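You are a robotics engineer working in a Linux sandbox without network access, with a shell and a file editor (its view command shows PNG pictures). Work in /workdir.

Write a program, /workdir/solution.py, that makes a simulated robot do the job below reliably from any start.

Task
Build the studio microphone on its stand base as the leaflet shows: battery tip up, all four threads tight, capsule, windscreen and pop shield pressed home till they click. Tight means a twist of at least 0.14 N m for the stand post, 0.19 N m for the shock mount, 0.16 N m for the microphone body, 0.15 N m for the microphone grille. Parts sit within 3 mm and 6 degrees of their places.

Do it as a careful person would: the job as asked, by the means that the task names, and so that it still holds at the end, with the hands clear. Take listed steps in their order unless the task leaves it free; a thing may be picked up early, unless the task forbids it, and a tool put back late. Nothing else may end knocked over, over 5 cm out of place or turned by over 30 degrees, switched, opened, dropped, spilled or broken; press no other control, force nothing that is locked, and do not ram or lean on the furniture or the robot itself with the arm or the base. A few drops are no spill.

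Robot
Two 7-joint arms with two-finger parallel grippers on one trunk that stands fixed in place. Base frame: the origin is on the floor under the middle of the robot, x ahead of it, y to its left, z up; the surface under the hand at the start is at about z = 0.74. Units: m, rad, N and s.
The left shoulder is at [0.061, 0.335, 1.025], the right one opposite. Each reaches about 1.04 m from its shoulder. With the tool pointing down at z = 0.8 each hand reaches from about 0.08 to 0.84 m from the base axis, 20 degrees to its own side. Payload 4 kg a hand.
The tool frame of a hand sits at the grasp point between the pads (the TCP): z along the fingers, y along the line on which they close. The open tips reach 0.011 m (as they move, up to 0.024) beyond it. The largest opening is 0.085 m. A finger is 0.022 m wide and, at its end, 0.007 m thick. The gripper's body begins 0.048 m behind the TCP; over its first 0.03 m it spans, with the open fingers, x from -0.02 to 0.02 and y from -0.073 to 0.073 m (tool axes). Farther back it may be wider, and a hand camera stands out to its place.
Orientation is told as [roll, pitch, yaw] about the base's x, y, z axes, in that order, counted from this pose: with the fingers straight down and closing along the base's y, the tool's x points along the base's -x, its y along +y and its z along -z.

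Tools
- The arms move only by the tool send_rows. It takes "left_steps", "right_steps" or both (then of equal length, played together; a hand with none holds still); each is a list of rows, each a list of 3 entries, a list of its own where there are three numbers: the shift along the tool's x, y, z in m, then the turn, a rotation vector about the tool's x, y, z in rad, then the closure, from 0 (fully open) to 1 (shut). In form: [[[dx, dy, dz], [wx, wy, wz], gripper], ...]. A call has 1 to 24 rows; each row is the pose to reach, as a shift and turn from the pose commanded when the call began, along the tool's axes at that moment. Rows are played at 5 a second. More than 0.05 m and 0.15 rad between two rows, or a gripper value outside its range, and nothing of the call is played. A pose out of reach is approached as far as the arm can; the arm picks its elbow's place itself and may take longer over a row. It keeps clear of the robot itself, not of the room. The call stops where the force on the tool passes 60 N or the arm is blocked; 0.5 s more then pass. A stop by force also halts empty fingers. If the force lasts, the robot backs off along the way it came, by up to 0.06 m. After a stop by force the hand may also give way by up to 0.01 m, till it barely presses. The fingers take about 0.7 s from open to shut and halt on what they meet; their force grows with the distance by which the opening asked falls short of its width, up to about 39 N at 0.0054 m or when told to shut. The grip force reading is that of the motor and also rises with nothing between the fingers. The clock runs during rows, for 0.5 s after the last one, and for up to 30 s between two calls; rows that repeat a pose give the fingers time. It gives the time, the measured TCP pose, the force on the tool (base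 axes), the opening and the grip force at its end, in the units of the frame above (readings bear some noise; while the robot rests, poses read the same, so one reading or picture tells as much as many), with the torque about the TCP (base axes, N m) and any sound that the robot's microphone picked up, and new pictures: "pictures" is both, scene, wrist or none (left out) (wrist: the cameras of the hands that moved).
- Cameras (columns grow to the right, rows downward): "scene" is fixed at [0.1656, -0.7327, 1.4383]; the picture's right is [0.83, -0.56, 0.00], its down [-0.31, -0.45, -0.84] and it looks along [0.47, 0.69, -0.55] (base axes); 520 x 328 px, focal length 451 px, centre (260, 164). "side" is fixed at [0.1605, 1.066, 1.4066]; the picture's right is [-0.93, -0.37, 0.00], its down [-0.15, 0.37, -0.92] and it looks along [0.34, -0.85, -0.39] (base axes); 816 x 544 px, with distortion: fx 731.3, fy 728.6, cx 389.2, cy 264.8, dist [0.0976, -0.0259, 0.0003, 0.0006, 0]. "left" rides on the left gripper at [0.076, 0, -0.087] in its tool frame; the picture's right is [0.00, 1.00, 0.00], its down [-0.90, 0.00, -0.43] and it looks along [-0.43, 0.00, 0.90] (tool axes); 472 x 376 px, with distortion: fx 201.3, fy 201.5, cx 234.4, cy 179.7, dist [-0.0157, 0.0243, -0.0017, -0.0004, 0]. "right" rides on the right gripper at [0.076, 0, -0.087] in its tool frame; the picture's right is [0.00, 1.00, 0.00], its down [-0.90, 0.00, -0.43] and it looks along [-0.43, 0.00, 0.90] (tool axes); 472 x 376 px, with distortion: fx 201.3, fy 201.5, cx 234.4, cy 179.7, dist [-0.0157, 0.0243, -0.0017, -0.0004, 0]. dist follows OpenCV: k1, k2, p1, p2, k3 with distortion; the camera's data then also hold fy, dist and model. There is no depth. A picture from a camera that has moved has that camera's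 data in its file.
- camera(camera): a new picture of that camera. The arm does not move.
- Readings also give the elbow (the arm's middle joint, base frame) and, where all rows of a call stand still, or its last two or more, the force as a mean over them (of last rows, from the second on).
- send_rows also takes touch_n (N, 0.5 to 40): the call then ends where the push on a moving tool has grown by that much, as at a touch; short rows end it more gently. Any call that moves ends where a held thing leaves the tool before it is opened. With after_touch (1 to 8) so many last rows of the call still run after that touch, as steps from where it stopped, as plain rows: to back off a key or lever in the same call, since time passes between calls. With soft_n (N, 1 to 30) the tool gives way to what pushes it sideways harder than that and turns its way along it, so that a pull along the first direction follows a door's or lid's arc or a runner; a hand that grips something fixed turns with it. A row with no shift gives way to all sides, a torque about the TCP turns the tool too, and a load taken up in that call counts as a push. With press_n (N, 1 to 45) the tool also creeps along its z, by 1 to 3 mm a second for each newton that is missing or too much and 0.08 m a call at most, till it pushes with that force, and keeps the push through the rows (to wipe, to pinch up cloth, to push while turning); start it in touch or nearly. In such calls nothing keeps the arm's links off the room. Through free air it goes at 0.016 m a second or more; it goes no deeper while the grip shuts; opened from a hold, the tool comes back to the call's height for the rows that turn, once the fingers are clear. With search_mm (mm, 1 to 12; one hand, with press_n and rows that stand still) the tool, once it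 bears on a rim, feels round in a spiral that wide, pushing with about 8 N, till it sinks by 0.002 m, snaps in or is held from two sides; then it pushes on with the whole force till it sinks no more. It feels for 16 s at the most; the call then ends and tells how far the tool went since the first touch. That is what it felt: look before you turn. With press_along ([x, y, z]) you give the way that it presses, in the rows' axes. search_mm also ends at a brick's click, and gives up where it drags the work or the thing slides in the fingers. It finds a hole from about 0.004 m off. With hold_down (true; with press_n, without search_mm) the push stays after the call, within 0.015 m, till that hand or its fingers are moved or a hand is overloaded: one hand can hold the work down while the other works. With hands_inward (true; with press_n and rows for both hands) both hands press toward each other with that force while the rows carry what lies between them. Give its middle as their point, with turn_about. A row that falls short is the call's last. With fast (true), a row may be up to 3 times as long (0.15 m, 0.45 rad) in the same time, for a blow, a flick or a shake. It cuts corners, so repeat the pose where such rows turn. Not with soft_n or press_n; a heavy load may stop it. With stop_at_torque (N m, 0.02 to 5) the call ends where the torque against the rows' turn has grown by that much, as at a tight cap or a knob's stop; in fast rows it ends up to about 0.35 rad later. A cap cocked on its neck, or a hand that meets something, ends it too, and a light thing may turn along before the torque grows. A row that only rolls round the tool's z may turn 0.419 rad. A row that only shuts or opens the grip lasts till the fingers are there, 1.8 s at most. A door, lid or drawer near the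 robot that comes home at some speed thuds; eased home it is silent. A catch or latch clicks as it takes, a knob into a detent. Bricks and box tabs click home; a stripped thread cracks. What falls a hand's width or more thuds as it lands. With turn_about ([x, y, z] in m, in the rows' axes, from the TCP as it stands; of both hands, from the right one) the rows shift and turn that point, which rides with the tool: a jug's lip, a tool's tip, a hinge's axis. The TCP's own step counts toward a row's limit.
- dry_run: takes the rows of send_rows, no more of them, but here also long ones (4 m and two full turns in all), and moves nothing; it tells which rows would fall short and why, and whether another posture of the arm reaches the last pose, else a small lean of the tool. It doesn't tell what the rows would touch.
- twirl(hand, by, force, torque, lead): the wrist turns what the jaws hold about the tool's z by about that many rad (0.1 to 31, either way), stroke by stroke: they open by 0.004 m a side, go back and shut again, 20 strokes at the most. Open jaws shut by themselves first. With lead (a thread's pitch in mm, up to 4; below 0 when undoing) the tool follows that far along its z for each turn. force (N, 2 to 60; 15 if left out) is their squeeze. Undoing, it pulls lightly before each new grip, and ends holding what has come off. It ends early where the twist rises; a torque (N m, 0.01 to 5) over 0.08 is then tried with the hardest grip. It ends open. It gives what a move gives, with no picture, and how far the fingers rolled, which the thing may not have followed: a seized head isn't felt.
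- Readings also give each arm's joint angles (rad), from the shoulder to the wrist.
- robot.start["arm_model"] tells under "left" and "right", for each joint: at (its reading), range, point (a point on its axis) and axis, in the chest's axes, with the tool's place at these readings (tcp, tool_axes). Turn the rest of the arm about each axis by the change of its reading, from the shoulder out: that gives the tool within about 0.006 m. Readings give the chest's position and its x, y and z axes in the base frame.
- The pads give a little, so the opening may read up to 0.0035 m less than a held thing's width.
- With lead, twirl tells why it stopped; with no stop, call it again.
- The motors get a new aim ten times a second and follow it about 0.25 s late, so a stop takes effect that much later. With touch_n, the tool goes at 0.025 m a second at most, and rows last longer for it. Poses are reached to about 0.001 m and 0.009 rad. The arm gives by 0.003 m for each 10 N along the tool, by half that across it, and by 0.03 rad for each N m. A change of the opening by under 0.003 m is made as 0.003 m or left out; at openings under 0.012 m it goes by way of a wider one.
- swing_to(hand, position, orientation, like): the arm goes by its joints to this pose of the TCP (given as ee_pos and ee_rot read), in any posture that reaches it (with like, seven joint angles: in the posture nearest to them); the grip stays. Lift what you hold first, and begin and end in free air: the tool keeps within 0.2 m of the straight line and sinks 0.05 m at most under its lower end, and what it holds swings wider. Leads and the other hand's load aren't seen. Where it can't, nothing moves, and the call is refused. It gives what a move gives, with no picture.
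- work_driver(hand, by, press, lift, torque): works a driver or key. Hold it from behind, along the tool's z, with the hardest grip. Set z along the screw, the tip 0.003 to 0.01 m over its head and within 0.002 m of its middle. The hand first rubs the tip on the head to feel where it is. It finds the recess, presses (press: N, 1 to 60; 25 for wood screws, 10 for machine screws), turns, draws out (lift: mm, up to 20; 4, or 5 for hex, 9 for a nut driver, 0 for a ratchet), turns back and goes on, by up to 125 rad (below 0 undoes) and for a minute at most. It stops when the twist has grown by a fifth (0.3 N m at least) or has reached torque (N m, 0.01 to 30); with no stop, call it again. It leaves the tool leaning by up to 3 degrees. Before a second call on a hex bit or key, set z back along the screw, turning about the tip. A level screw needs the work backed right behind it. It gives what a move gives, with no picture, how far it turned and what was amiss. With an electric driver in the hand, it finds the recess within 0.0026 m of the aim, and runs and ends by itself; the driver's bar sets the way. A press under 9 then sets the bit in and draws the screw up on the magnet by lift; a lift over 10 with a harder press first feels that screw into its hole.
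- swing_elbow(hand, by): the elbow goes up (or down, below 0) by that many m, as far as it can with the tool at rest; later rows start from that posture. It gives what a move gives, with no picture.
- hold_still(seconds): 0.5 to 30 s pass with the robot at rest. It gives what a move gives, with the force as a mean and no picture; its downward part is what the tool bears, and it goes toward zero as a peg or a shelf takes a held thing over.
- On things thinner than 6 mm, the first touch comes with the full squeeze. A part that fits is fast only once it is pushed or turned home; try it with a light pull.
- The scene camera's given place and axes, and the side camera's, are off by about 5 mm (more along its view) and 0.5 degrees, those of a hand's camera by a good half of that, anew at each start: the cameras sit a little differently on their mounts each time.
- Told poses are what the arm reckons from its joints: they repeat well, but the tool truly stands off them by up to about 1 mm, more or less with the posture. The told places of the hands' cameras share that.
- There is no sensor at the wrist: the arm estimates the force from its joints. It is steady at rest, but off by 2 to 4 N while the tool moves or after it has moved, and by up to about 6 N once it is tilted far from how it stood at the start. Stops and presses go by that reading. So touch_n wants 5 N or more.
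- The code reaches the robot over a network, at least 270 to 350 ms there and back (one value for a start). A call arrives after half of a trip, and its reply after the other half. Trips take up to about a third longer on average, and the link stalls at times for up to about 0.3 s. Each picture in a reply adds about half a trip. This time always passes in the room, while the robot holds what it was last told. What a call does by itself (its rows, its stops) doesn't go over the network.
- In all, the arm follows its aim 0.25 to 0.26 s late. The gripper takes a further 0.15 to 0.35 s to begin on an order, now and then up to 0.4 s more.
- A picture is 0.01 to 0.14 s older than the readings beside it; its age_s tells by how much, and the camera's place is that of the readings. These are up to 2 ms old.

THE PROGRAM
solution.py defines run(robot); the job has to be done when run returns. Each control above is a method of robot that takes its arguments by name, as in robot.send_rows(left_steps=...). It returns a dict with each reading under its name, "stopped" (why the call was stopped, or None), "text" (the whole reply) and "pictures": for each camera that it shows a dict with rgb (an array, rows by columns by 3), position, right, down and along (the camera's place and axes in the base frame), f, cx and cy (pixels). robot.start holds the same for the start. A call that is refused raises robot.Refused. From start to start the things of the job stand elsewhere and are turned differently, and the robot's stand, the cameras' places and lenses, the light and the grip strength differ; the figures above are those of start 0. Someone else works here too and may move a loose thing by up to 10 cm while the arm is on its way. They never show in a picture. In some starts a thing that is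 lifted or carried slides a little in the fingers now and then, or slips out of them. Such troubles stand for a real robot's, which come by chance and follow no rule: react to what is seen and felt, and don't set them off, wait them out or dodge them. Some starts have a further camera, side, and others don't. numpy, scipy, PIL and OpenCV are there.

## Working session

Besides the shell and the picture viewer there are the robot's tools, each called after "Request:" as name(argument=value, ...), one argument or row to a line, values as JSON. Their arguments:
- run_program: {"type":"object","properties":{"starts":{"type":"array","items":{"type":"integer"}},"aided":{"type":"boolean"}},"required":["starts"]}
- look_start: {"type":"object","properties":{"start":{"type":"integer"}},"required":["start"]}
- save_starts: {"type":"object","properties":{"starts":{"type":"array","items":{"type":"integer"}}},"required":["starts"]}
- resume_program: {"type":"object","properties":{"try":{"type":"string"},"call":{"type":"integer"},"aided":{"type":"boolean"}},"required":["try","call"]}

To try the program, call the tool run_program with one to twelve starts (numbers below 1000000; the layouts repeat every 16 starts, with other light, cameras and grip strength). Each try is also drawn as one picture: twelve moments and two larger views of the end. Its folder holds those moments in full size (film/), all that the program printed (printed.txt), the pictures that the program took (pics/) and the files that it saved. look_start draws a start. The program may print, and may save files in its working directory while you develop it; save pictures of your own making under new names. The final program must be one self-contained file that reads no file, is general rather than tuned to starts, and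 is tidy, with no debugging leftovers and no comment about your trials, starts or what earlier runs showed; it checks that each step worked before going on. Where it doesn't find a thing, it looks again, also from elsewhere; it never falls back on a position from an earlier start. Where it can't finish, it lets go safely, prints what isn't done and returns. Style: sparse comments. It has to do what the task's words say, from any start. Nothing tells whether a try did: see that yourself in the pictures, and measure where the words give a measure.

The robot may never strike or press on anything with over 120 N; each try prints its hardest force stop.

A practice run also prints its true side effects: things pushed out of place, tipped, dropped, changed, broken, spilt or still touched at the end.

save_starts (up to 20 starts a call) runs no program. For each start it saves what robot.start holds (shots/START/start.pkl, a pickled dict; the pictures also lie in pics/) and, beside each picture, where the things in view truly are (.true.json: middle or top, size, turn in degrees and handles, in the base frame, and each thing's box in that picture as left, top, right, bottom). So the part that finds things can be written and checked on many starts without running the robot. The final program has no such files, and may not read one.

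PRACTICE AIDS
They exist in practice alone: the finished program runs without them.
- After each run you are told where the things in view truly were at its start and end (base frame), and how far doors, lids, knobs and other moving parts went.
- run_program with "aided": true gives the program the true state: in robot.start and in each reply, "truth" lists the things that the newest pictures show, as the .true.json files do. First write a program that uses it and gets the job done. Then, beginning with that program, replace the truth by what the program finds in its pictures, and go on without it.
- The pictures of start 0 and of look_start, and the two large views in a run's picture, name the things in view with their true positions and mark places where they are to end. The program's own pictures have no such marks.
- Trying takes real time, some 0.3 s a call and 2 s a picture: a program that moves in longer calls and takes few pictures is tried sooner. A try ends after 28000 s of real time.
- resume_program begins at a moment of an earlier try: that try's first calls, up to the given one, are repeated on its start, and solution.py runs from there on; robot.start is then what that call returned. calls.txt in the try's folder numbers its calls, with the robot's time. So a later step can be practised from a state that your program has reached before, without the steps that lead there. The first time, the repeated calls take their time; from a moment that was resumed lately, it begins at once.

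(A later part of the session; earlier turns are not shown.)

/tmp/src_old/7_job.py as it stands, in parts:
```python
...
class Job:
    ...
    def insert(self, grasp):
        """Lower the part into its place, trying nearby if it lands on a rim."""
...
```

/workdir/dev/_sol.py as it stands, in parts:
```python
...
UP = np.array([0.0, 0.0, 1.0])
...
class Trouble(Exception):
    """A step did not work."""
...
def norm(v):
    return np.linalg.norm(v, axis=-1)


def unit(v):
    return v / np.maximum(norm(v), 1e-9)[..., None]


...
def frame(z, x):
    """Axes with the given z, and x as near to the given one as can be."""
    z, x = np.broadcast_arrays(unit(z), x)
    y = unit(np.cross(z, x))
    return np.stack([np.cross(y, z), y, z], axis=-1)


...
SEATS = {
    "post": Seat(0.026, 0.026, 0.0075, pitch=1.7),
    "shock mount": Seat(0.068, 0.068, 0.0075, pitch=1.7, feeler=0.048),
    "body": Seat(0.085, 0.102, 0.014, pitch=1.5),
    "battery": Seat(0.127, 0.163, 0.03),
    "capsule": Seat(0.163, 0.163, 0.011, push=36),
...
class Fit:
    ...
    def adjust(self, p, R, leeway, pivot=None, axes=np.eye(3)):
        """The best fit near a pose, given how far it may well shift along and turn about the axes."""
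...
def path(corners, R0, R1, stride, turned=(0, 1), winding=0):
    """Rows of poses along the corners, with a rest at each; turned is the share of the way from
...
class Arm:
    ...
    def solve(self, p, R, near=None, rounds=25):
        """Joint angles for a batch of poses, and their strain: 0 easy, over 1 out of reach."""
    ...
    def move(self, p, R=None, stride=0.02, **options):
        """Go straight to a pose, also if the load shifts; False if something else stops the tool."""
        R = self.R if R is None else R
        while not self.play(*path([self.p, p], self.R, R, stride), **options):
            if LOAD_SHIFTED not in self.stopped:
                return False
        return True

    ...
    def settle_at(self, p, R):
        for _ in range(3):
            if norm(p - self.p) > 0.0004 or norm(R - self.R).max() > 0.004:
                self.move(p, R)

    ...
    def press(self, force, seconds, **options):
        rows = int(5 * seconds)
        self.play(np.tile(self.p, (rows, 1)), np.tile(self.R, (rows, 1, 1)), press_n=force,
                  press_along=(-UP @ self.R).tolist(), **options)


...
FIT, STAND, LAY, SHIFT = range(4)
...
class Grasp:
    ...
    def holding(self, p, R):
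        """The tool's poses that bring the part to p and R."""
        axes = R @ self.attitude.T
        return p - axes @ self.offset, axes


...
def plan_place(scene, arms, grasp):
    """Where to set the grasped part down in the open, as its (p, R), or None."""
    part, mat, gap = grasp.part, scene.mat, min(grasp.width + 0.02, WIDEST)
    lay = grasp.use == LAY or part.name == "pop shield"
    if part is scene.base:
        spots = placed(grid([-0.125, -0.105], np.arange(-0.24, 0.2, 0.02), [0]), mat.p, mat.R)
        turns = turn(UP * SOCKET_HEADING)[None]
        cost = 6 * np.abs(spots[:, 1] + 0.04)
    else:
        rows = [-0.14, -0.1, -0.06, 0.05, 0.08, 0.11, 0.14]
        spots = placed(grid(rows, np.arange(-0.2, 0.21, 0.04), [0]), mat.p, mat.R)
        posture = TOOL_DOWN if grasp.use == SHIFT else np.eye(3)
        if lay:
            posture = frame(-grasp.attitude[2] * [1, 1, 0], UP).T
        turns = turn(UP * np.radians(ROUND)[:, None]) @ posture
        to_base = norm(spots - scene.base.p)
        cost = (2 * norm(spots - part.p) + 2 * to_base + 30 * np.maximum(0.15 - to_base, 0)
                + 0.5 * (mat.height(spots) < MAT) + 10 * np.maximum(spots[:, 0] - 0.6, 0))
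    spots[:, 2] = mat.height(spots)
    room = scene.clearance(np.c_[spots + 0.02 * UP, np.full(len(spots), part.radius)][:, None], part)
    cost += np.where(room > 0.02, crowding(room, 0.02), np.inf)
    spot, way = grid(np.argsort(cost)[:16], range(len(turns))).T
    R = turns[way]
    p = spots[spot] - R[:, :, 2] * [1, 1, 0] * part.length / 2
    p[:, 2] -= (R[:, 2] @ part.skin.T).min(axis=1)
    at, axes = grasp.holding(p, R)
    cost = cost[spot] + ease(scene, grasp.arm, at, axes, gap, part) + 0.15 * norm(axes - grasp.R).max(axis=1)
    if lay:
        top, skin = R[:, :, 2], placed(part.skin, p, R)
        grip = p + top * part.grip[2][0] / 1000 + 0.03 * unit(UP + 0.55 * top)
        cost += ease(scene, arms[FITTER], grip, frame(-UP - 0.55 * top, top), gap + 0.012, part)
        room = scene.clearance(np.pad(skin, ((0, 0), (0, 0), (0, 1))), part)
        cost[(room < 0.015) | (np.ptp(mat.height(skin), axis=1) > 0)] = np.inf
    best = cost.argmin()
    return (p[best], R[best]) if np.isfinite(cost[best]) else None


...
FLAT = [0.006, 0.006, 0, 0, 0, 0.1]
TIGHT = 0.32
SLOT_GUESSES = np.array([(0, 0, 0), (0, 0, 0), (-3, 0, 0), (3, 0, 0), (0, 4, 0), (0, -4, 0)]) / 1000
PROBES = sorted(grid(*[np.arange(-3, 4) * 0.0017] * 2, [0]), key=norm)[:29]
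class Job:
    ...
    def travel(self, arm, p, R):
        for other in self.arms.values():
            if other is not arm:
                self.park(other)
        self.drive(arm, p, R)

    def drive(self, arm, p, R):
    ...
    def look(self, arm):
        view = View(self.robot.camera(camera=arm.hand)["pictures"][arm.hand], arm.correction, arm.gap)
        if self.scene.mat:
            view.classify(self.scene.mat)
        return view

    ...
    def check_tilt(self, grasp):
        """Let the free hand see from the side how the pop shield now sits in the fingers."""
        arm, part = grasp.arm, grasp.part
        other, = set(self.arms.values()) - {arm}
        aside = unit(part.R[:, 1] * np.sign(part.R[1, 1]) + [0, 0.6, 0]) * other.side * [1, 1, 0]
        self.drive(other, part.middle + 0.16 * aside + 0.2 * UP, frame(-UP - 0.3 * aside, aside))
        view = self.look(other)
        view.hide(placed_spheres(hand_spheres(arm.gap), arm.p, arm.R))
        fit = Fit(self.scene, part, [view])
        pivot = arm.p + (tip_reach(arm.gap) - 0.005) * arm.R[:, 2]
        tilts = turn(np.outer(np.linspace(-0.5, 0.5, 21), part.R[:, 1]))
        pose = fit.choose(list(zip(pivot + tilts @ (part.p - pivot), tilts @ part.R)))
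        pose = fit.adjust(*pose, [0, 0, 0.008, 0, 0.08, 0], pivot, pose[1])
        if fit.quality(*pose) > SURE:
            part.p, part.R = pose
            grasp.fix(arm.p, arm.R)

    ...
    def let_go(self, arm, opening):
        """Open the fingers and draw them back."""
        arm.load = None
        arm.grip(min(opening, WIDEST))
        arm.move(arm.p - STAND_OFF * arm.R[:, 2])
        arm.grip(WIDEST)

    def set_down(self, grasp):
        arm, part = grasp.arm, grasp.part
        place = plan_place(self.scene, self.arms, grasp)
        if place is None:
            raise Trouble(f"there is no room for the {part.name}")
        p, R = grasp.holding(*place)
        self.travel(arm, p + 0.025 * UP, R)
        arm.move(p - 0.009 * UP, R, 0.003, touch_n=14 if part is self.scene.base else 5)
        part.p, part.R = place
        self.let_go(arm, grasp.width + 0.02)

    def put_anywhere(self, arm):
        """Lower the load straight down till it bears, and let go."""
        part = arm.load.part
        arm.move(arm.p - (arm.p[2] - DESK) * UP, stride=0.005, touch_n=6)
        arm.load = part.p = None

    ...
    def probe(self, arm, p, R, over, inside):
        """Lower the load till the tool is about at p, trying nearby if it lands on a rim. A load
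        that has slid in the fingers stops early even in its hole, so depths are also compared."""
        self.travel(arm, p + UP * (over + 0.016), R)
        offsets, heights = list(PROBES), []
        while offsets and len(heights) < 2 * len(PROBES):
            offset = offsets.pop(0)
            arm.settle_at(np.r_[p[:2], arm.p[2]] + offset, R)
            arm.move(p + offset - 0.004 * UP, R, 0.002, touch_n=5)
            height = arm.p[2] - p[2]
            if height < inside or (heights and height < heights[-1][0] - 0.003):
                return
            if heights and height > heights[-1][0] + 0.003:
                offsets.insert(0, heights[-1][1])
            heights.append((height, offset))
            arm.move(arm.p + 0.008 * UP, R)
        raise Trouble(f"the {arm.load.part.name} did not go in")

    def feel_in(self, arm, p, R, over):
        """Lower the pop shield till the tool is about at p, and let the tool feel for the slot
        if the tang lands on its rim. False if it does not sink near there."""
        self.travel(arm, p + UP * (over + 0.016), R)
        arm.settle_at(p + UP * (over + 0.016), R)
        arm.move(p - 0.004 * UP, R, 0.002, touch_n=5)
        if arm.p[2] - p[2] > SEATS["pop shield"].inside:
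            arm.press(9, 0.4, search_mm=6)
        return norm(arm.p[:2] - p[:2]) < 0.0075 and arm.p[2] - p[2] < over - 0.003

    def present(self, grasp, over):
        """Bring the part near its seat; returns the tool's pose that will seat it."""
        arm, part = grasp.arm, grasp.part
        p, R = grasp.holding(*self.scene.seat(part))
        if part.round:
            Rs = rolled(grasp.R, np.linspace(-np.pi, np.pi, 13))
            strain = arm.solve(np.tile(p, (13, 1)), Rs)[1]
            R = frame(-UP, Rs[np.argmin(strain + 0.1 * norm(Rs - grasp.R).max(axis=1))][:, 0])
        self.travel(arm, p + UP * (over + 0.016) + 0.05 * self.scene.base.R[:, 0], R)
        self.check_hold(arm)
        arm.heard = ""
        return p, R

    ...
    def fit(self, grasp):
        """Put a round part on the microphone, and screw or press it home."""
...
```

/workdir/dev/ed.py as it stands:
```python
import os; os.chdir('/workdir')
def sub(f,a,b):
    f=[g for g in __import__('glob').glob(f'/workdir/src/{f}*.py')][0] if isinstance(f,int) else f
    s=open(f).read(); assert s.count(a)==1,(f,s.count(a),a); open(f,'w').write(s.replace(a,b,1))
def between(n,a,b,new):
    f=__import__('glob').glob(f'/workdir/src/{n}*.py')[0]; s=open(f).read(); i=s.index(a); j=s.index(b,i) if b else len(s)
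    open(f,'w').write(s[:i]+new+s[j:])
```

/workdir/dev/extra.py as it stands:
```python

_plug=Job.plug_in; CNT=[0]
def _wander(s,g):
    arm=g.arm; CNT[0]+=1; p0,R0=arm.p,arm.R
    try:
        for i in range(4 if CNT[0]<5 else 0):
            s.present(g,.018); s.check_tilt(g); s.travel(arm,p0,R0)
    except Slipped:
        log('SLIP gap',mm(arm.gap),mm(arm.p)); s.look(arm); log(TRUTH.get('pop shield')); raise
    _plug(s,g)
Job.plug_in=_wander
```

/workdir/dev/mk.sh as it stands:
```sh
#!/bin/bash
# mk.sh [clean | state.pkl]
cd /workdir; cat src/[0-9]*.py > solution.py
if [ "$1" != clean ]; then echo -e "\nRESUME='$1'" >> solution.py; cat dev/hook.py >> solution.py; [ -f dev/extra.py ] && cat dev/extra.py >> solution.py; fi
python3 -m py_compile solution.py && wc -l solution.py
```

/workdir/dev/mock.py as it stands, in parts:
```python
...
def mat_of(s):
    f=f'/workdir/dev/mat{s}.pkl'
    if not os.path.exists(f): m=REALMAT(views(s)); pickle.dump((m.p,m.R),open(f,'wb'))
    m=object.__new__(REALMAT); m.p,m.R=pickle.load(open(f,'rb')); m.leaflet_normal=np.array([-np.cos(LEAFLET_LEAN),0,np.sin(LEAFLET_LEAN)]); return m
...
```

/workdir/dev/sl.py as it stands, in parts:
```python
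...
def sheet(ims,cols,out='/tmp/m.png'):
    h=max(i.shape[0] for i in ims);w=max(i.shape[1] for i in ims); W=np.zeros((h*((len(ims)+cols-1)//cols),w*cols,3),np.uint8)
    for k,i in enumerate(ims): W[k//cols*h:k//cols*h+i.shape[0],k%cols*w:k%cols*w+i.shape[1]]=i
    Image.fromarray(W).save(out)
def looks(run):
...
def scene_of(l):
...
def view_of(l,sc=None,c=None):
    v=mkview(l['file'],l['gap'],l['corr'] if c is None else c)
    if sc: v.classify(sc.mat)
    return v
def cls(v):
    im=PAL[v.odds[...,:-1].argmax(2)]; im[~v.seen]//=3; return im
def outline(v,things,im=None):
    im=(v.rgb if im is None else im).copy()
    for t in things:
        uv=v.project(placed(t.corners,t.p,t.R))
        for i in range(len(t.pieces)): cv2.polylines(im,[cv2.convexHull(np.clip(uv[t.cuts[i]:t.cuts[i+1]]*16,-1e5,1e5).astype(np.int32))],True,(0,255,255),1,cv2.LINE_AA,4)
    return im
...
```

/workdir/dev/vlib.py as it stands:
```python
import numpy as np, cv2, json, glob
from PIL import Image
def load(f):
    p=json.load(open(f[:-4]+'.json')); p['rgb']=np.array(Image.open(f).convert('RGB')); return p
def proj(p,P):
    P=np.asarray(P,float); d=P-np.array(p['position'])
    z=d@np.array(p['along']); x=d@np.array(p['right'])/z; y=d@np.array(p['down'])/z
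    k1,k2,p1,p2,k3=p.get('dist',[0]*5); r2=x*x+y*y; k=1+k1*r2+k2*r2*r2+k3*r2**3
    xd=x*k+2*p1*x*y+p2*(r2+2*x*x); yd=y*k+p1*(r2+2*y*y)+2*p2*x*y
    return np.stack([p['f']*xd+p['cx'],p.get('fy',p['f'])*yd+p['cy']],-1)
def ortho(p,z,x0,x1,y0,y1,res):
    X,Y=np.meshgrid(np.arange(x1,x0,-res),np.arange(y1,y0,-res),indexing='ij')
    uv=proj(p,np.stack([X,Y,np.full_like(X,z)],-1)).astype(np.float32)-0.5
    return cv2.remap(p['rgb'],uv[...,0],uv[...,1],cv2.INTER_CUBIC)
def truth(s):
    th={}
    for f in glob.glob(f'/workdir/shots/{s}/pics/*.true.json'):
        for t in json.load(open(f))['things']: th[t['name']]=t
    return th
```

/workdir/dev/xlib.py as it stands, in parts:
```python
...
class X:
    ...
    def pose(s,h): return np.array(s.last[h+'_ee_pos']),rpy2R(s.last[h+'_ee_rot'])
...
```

Request:
resume_program(
  try="027_start14",
  call=701,
  aided=true,
)

```text
start 14: the program ran to its end; ended at 2659 s after 195 calls; force stops 0; side effects: none; picture: runs/028_start14/film.png
truly, at the start (base frame, m): stand base middle [0.685, -0.068, 0.77], turned 176.0 degrees; microphone battery middle [0.57, -0.305, 0.777], turned -24.0 degrees; stand post middle [0.709, 0.066, 0.763], turned -136.0 degrees; shock mount middle [0.717, 0.216, 0.769], turned 85.0 degrees; microphone body middle [0.573, 0.158, 0.774], turned 0.0 degrees; microphone capsule middle [0.569, -0.231, 0.765], turned -180.0 degrees; microphone grille middle [0.644, -0.245, 0.774], turned 154.0 degrees; foam windscreen middle [0.694, -0.314, 0.779], turned 86.0 degrees; pop shield middle [0.653, 0.165, 0.861], turned -85.0 degrees
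truly, at the end (base frame, m): stand base middle [0.435, -0.04, 0.758], turned 21.0 degrees; microphone battery middle [0.434, -0.04, 0.892], turned 6.0 degrees; stand post middle [0.435, -0.04, 0.792], turned 160.0 degrees; shock mount middle [0.435, -0.04, 0.825], turned 77.0 degrees; microphone body middle [0.435, -0.04, 0.864], turned 128.0 degrees; microphone capsule middle [0.435, -0.04, 0.92], turned 108.0 degrees; microphone grille middle [0.435, -0.04, 0.923], turned 113.0 degrees; foam windscreen middle [0.435, -0.04, 0.934], turned 107.0 degrees; pop shield middle [0.454, -0.089, 0.865], turned -158.0 degrees; patch bay middle [0.636, 0.695, 0.766], turned -90.0 degrees; mailer left back ear middle [0.56, -0.65, 0.741], turned to 0.0 degrees (shut 90.0, open 0.0); yellow plug middle [0.589, 0.521, 0.747], turned -90.0 degrees; mailer left wall top middle [0.463, -0.61, 0.741], turned to 0.0 degrees (shut 90.0, open 0.0); mailer left inner wall middle [0.463, -0.576, 0.741], turned to 0.0 degrees (shut 90.0, open 0.0); album middle [0.598, -0.505, 0.748], turned -95.0 degrees; mailer left outer wall middle [0.463, -0.645, 0.741], turned to 0.0 degrees (shut 90.0, open 0.0)
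truly, parts that move: mailer left back ear turns from 90 (shut) to 0 (open) degrees: 0 at the start, 0 to 0 on the way, 0 at the end; mailer left wall top turns from 90 (shut) to 0 (open) degrees: 0 at the start, 0 to 0 on the way, 0 at the end; mailer left inner wall turns from 90 (shut) to 0 (open) degrees: 0 at the start, 0 to 0 on the way, 0 at the end; mailer left outer wall turns from 90 (shut) to 0 (open) degrees: 0 at the start, 0 to 0 on the way, 0 at the end; mailer left lid wing turns from 90 (shut) to 0 (open) degrees: 0 at the start, 0 to 0 on the way, 0 at the end
the left arm did not get there
there is no room for the pop shield
the left arm did not get there
the left arm did not get there
the left arm did not get there
```

```bash
cd /workdir; cut -c1-190 runs/028_start14/log.txt
```

```text
701    0 == step pop shield
706 2151 tower at (433.5 -39.8 758.0) tilt 0 err (-1.5 0.2 0.0) dtilt 0 dyaw 1.8
708 2157 review 1 pop shield at (653.6 164.4 861.0) tilt 1 err (3.6 -0.6 -0.0) dtilt -3 q 1.6 
710 2161 review 2 pop shield at (650.3 165.7 860.8) tilt 3 err (0.3 0.7 -0.2) dtilt -1 q 1.6 
711 2164 pick pop shield r F a45 lean 48 m12 w18
723 2195 hold  (-1.1 0.1 3.5) dtilt 0
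725 2205     send_rows ['left hand out of reach, approached as far as the arm can: row 5 (row 5: joint 6 at its end (1 is at the shoulder); short by 0.009 ']
726 2206     send_rows ['left hand out of reach, approached as far as the arm can: row 2 (row 2: joint 6 at its end (1 is at the shoulder); short by 0.009 ']
727 2208     send_rows ['left hand out of reach, approached as far as the arm can: row 2 (row 2: joint 6 at its end (1 is at the shoulder); short by 0.008 ']
728 2209     send_rows ['left hand out of reach, approached as far as the arm can: row 2 (row 2: joint 6 at its end (1 is at the shoulder); short by 0.007 ']
728 2209 PRINT the left arm did not get there
728 2209 PRINT there is no room for the pop shield
729 2213     touch at +57.9 F [-2.3  1.3  0.8]
732 2218 == step pop shield
732 2218 survey for: ['pop shield']
760 2293 tower at (433.7 -39.8 758.0) tilt 0 err (-1.3 0.2 0.0) dtilt 0 dyaw -1.2
762 2298 review 1 pop shield at (504.6 -210.9 749.8) tilt 88 err (0.6 -0.9 0.8) dtilt -1 q 3.0 
764 2302 review 2 pop shield at (503.1 -210.1 748.2) tilt 88 err (-0.9 -0.1 -0.8) dtilt -1 q 3.0 
765 2306 pick pop shield r F a68 lean 22 m12 w18
776 2331 hold  (-1.1 0.8 -1.9) dtilt 0
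778 2340     send_rows ['left hand out of reach, approached as far as the arm can: row 5 (row 5: joint 6 at its end (1 is at the shoulder); short by 0.021 ']
779 2341     send_rows ['left hand out of reach, approached as far as the arm can: row 2 (row 2: joint 6 at its end (1 is at the shoulder); short by 0.012 ']
780 2342     send_rows ['left hand out of reach, approached as far as the arm can: row 2 (row 2: joint 6 at its end (1 is at the shoulder); short by 0.01 m']
781 2344     send_rows ['left hand out of reach, approached as far as the arm can: row 2 (row 2: joint 6 at its end (1 is at the shoulder); short by 0.01 m']
781 2344 PRINT the left arm did not get there
788 2369     touch at +7.7 F [-0.8  2.3  0.2]
791 2374 set pop shield (572.6 27.3 758.1)
791 2374 == step pop shield
796 2387 tower at (433.7 -39.8 758.0) tilt 0 err (-1.3 0.2 0.0) dtilt 0 dyaw 1.7
799 2398 review 1 pop shield at (624.9 -69.6 758.0) tilt 90 err (-2.1 -1.6 1.0) dtilt -1 q 2.7 
801 2402 review 2 pop shield at (625.9 -68.6 758.0) tilt 90 err (-1.1 -0.6 1.0) dtilt -1 q 2.7 
802 2406 pick pop shield r F a68 lean 22 m12 w18
811 2428 hold  (3.2 -4.9 0.6) dtilt -5
813 2437     send_rows ['left hand out of reach, approached as far as the arm can: row 5 (row 5: joint 6 at its end (1 is at the shoulder); short by 0.009 ']
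814 2438     send_rows ['left hand out of reach, approached as far as the arm can: row 2 (row 2: joint 6 at its end (1 is at the shoulder); short by 0.009 ']
815 2440     send_rows ['left hand out of reach, approached as far as the arm can: row 2 (row 2: joint 6 at its end (1 is at the shoulder); short by 0.008 ']
816 2441     send_rows ['left hand out of reach, approached as far as the arm can: row 2 (row 2: joint 6 at its end (1 is at the shoulder); short by 0.008 ']
816 2441 PRINT the left arm did not get there
823 2466     touch at +12.9 F [-1.4  1.1 -1.7]
826 2472 set pop shield (572.6 27.3 758.0)
826 2472 == step pop shield
831 2485 tower at (433.7 -39.8 758.0) tilt 0 err (-1.3 0.2 0.0) dtilt 0 dyaw 2.7
834 2496 review 1 pop shield at (625.3 -67.3 758.0) tilt 90 err (-2.7 -0.3 1.0) dtilt -1 q 2.7 
836 2500 review 2 pop shield at (625.8 -66.6 758.0) tilt 90 err (-2.2 0.4 1.0) dtilt -1 q 2.7 
837 2504 pick pop shield r F a68 lean 22 m12 w18
848 2529 hold  (0.4 -1.0 5.0) dtilt -2
850 2538     send_rows ['left hand out of reach, approached as far as the arm can: row 6 (row 6: joint 6 at its end (1 is at the shoulder); short by 0.023 ']
851 2540     send_rows ['left hand out of reach, approached as far as the arm can: row 2 (row 2: joint 6 at its end (1 is at the shoulder); short by 0.008 ']
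852 2541     send_rows ['left hand out of reach, approached as far as the arm can: row 2 (row 2: joint 6 at its end (1 is at the shoulder); short by 0.007 ']
853 2543     send_rows ['left hand out of reach, approached as far as the arm can: row 2 (row 2: joint 6 at its end (1 is at the shoulder); short by 0.006 ']
853 2543 PRINT the left arm did not get there
860 2568     touch at +8.7 F [-1.6  1.3  0.6]
863 2573 set pop shield (572.6 27.3 758.1)
863 2573 == step pop shield
868 2586 tower at (433.9 -39.8 758.0) tilt 0 err (-1.1 0.2 0.0) dtilt 0 dyaw 0.4
871 2597 review 1 pop shield at (622.1 -63.5 758.0) tilt 90 err (-1.9 -0.5 1.0) dtilt -1 q 2.7 
873 2601 review 2 pop shield at (622.8 -62.8 758.0) tilt 90 err (-1.2 0.2 1.0) dtilt -1 q 2.8 
874 2605 pick pop shield r F a68 lean 22 m12 w18
885 2630 hold  (1.7 0.2 -1.1) dtilt -1
890 2640     touch at +21.0 F [-3.9  2.4  0.1]
891 2645     send_rows ['the right tool went since the first touch: [0.001, 0.0015, -0.0168]', 'stopped in row 2 (right hand): it sank and bears again, or is held from two sides']
891 2645     press 9 (461.9 -110.5 803.6) [-3.   1.7  0.4]
891 2645 feel_in True (-0.8 1.5 0.2)
892 2648     send_rows ['heard: snap']
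892 2648     press 30 (462.2 -110.9 801.5) [-5.3 -3.  29. ]
896 2659 end real 255 cpu 31
```

```bash
cd /workdir; export OMP_NUM_THREADS=1 OPENBLAS_NUM_THREADS=1; python3 - <<'E'
import sys; sys.path.insert(0,'/workdir/dev')
from ed import *
between(7,'''        aside = unit(part.R[:, 1] * np.sign''','''        view = self.look(other)''','''        aside = unit(part.R[:, 1] * np.sign(part.R[1, 1]) * [1, 1, 0] + [0, 0.6, 0]) * other.side
        self.drive(other, part.middle + 0.125 * aside + 0.21 * UP, frame(-UP, aside))
''')
between(7,'    def set_down(self, grasp):','    def put_anywhere','''    def set_down(self, grasp):
        arm, part, holder = grasp.arm, grasp.part, self.scene.holder
        if part.name == "pop shield" and grasp.use == FIT:
            place = holder.p, holder.R
            self.feel_in(arm, *grasp.holding(*place), holder.length)
        else:
            place = plan_place(self.scene, self.arms, grasp)
            if place is None:
                raise Trouble(f"there is no room for the {part.name}")
            p, R = grasp.holding(*place)
            self.travel(arm, p + 0.025 * UP, R)
            arm.move(p - 0.009 * UP, R, 0.003, touch_n=14 if part is self.scene.base else 5)
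        part.p, part.R = place
        self.let_go(arm, grasp.width + 0.02)

''')
sub(6,'''    lay = grasp.use == LAY or part.name == "pop shield"
''','')
sub(6,'''        if lay:
            posture =''','''        if grasp.use == LAY:
            posture =''')
sub(6,'''    if lay:
        top, skin''','''    if grasp.use == LAY:
        top, skin''')
E
dev/mk.sh /workdir/runs/027_start14/state701.pkl
```

```text
1726 solution.py
```

Request:
resume_program(
  try="027_start14",
  call=701,
  aided=true,
)

```text
start 14: the program ran to its end; ended at 2431 s after 82 calls; force stops 0; side effects: none; picture: runs/029_start14/film.png
truly, at the start (base frame, m): stand base middle [0.685, -0.068, 0.77], turned 176.0 degrees; microphone battery middle [0.57, -0.305, 0.777], turned -24.0 degrees; stand post middle [0.709, 0.066, 0.763], turned -136.0 degrees; shock mount middle [0.717, 0.216, 0.769], turned 85.0 degrees; microphone body middle [0.573, 0.158, 0.774], turned 0.0 degrees; microphone capsule middle [0.569, -0.231, 0.765], turned -180.0 degrees; microphone grille middle [0.644, -0.245, 0.774], turned 154.0 degrees; foam windscreen middle [0.694, -0.314, 0.779], turned 86.0 degrees; pop shield middle [0.653, 0.165, 0.861], turned -85.0 degrees
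truly, at the end (base frame, m): stand base middle [0.435, -0.04, 0.758], turned 21.0 degrees; stand post middle [0.435, -0.04, 0.792], turned 160.0 degrees; shock mount middle [0.435, -0.04, 0.825], turned 77.0 degrees; microphone body middle [0.435, -0.04, 0.864], turned 128.0 degrees; microphone grille middle [0.435, -0.04, 0.923], turned 113.0 degrees; foam windscreen middle [0.435, -0.04, 0.934], turned 107.0 degrees; pop shield middle [0.454, -0.089, 0.865], turned 21.0 degrees; patch bay middle [0.636, 0.695, 0.766], turned -90.0 degrees; mailer left back ear middle [0.56, -0.65, 0.741], turned to 0.0 degrees (shut 90.0, open 0.0); yellow plug middle [0.589, 0.521, 0.747], turned -90.0 degrees; mailer left wall top middle [0.463, -0.61, 0.741], turned to 0.0 degrees (shut 90.0, open 0.0); mailer left inner wall middle [0.463, -0.576, 0.741], turned to 0.0 degrees (shut 90.0, open 0.0); album middle [0.598, -0.505, 0.748], turned -95.0 degrees; mailer left outer wall middle [0.463, -0.645, 0.741], turned to 0.0 degrees (shut 90.0, open 0.0); tuner box middle [0.483, -0.478, 0.749], turned -3.0 degrees; yellow plug middle [0.589, 0.481, 0.747], turned -90.0 degrees
truly, parts that move: mailer left inner wall turns from 90 (shut) to 0 (open) degrees: 0 at the start, 0 to 0 on the way, 0 at the end; mailer left wall top turns from 90 (shut) to 0 (open) degrees: 0 at the start, 0 to 0 on the way, 0 at the end; mailer left outer wall turns from 90 (shut) to 0 (open) degrees: 0 at the start, 0 to 0 on the way, 0 at the end; mailer left back ear turns from 90 (shut) to 0 (open) degrees: 0 at the start, 0 to 0 on the way, 0 at the end
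```

```bash
cd /workdir; cut -c1-190 runs/029_start14/log.txt | grep -v "hold\|tower"
```

```text
701    0 == step pop shield
708 2156 review 1 pop shield at (652.9 164.3 860.9) tilt 2 err (2.9 -0.7 -0.1) dtilt -2 q 1.5 
710 2160 review 2 pop shield at (650.0 166.0 860.8) tilt 3 err (0.0 1.0 -0.2) dtilt -1 q 1.5 
711 2163 pick pop shield r F a45 lean 48 m12 w18
725 2204     send_rows ['left hand out of reach, approached as far as the arm can: row 6 (row 6: joint 6 at its end (1 is at the shoulder); short by 0.006 ']
726 2204 tilt at (469.9 -136.8 898.8) tilt 0 err (-1.1 0.2 0.8) dtilt 0
737 2254     send_rows ['left hand out of reach, approached as far as the arm can: row 6 (row 6: joint 6 at its end (1 is at the shoulder); short by 0.004 ']
738 2254 tilt at (469.5 -136.6 898.5) tilt 0 err (-1.5 0.4 0.5) dtilt 0
749 2305     send_rows ['left hand out of reach, approached as far as the arm can: row 6 (row 6: joint 6 at its end (1 is at the shoulder); short by 0.005 ']
750 2305 tilt at (469.5 -135.8 903.1) tilt 0 err (-1.5 0.2 7.1) dtilt 0
761 2356     send_rows ['left hand out of reach, approached as far as the arm can: row 6 (row 6: joint 6 at its end (1 is at the shoulder); short by 0.004 ']
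762 2356 tilt at (468.6 -132.7 901.2) tilt 3 err (-1.4 1.3 11.2) dtilt 1
776 2409     touch at +33.5 F [-2.   1.4  0.5]
777 2413     send_rows ['the right tool went since the first touch: [0.0009, 0.0005, -0.0167]', 'stopped in row 2 (right hand): it sank and bears again, or is held from two sides']
777 2413     press 9 (457.9 -99.0 815.2) [-2.9  2.5  0.6]
777 2413 feel_in True (-0.1 1.0 12.8)
778 2416     send_rows ['heard: snap']
778 2416     press 30 (457.7 -99.8 813.6) [-7.3 -4.5 31.3]
783 2431 end real 165 cpu 12
```

```bash
cd /workdir; export OMP_NUM_THREADS=1 OPENBLAS_NUM_THREADS=1; cat > /tmp/a.py <<'E'
import sys; sys.path.insert(0,'/workdir/dev')
from sl import *
ims=[]
L=looks('029_start14')
for n in (726,762):
    l=L[n]; sc=scene_of(l); v=view_of(l,sc); ims+=[outline(v,[sc.parts['pop shield']]),cls(v)]
sheet(ims,4)
E
python3 /tmp/a.py
```

```text
(no output)
```

View /tmp/m.png

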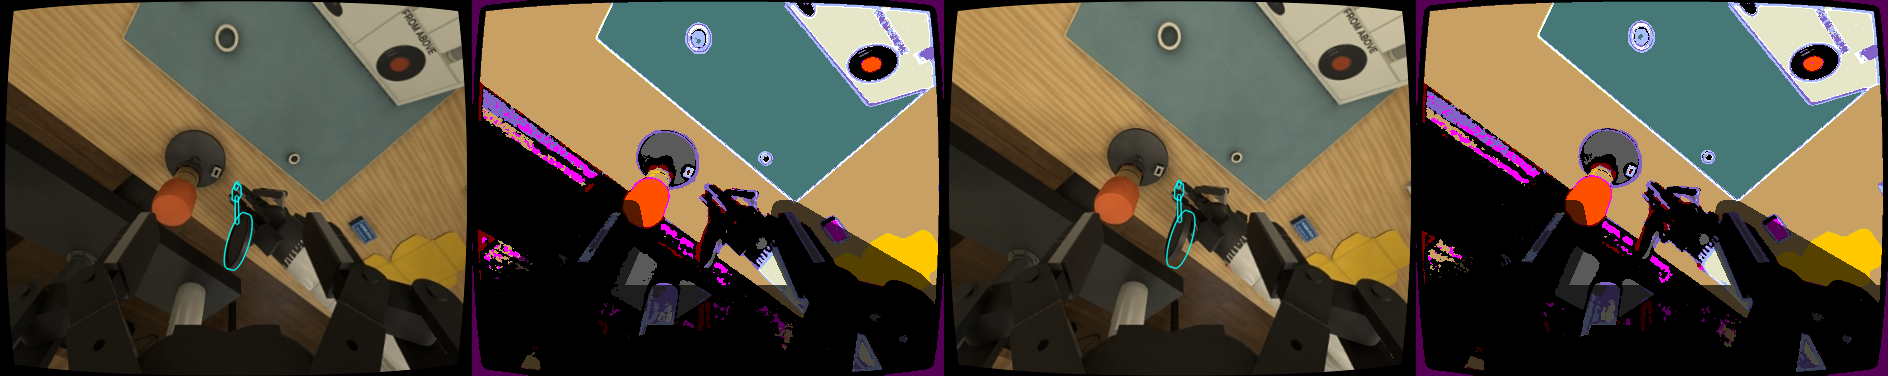

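```bash
cd /workdir; export OMP_NUM_THREADS=1 OPENBLAS_NUM_THREADS=1; python3 - <<'E'
import sys; sys.path.insert(0,'/workdir/dev')
from ed import *
sub(7,'''        self.drive(other, part.middle + 0.125 * aside + 0.21 * UP, frame(-UP, aside))
''','''        ps, R = part.middle + 0.11 * aside + np.outer([0.21, 0.19, 0.17, 0.15], UP), frame(-UP, aside)
        strain = other.solve(ps, np.tile(R, (4, 1, 1)))[1]
        self.drive(other, ps[np.maximum(strain, 0.5).argmin()], R)
''')
sub(7,"pose = fit.adjust(*pose, [0, 0, 0.008, 0, 0.08, 0], pivot, pose[1])","pose = fit.adjust(*pose, [0, 0, 0.004, 0, 0.08, 0], pivot, pose[1])")
between(7,'    def feel_in(','    def present(','''    def feel_in(self, arm, p, R, over):
        """Lower the pop shield till the tool is about at p, and let the tool feel for the slot
        if the tang lands on its rim. False if the tool strays."""
        self.travel(arm, p + UP * (over + CLEAR), R)
        arm.settle_at(p + UP * (over + CLEAR), R)
        arm.move(p - 0.004 * UP, R, 0.002, touch_n=5)
        if arm.p[2] - p[2] > SEATS["pop shield"].inside:
            arm.press(9, 0.4, search_mm=6)
        return norm(arm.p[:2] - p[:2]) < 0.0075

''')
sub(7,"self.travel(arm, p + UP * (over + 0.016), R)\n        offsets","self.travel(arm, p + UP * (over + CLEAR), R)\n        offsets")
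sub(7,"p + UP * (over + 0.016) + 0.05","p + UP * (over + CLEAR) + 0.05")
sub(7,"TIGHT = 0.32\n","TIGHT, CLEAR = 0.32, 0.02\n")
sub('dev/extra.py',"for i in range(4 if CNT[0]<5 else 0):\n            s.present(g,.018); s.check_tilt(g);","for i in range(14 if CNT[0]<5 else 0):\n            s.present(g,.018);")
E
dev/mk.sh /workdir/runs/027_start14/state701.pkl
```

```text
1728 solution.py
```

Request:
resume_program(
  try="027_start14",
  call=701,
  aided=true,
)

```text
start 14: the program ran to its end; ended at 4922 s after 929 calls; force stops 0; side effects: none; picture: runs/030_start14/film.png
truly, at the start (base frame, m): stand base middle [0.685, -0.068, 0.77], turned 176.0 degrees; microphone battery middle [0.57, -0.305, 0.777], turned -24.0 degrees; stand post middle [0.709, 0.066, 0.763], turned -136.0 degrees; shock mount middle [0.717, 0.216, 0.769], turned 85.0 degrees; microphone body middle [0.573, 0.158, 0.774], turned 0.0 degrees; microphone capsule middle [0.569, -0.231, 0.765], turned -180.0 degrees; microphone grille middle [0.644, -0.245, 0.774], turned 154.0 degrees; foam windscreen middle [0.694, -0.314, 0.779], turned 86.0 degrees; pop shield middle [0.653, 0.165, 0.861], turned -85.0 degrees
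truly, at the end (base frame, m): stand base middle [0.431, -0.035, 0.758], turned 20.0 degrees; stand post middle [0.431, -0.035, 0.792], turned 159.0 degrees; shock mount middle [0.431, -0.035, 0.825], turned 76.0 degrees; microphone body middle [0.431, -0.035, 0.864], turned 127.0 degrees; microphone grille middle [0.431, -0.035, 0.923], turned 112.0 degrees; foam windscreen middle [0.431, -0.035, 0.934], turned 106.0 degrees; pop shield middle [0.457, -0.108, 0.84], turned -160.0 degrees; patch bay middle [0.636, 0.695, 0.766], turned -90.0 degrees; mailer left back ear middle [0.56, -0.65, 0.741], turned to 0.0 degrees (shut 90.0, open 0.0); yellow plug middle [0.589, 0.521, 0.747], turned -90.0 degrees; mailer left wall top middle [0.463, -0.61, 0.741], turned to 0.0 degrees (shut 90.0, open 0.0); mailer left inner wall middle [0.463, -0.576, 0.741], turned to 0.0 degrees (shut 90.0, open 0.0); album middle [0.598, -0.505, 0.748], turned -95.0 degrees; mailer left outer wall middle [0.463, -0.645, 0.741], turned to 0.0 degrees (shut 90.0, open 0.0); tuner box middle [0.483, -0.478, 0.749], turned -3.0 degrees; yellow plug middle [0.589, 0.481, 0.747], turned -90.0 degrees
truly, parts that move: mailer left inner wall turns from 90 (shut) to 0 (open) degrees: 0 at the start, 0 to 0 on the way, 0 at the end; mailer left wall top turns from 90 (shut) to 0 (open) degrees: 0 at the start, 0 to 0 on the way, 0 at the end; mailer left back ear turns from 90 (shut) to 0 (open) degrees: 0 at the start, 0 to 0 on the way, 0 at the end; mailer left outer wall turns from 90 (shut) to 0 (open) degrees: 0 at the start, 0 to 0 on the way, 0 at the end; mailer left lid wing turns from 90 (shut) to 0 (open) degrees: 0 at the start, 0 to 0 on the way, 0 at the end; mailer left front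 ear turns from 90 (shut) to 0 (open) degrees: -0 at the start, -0 to -0 on the way, -0 at the end; mailer back wall turns from 90 (shut) to 0 (open) degrees: -0 at the start, -0 to -0 on the way, -0 at the end
the pop shield did not click home
the base is not where it was
the right arm finds no way
the pop shield could not be made out
the pop shield could not be made out
the pop shield could not be made out
the pop shield could not be made out
Not fitted: pop shield
```

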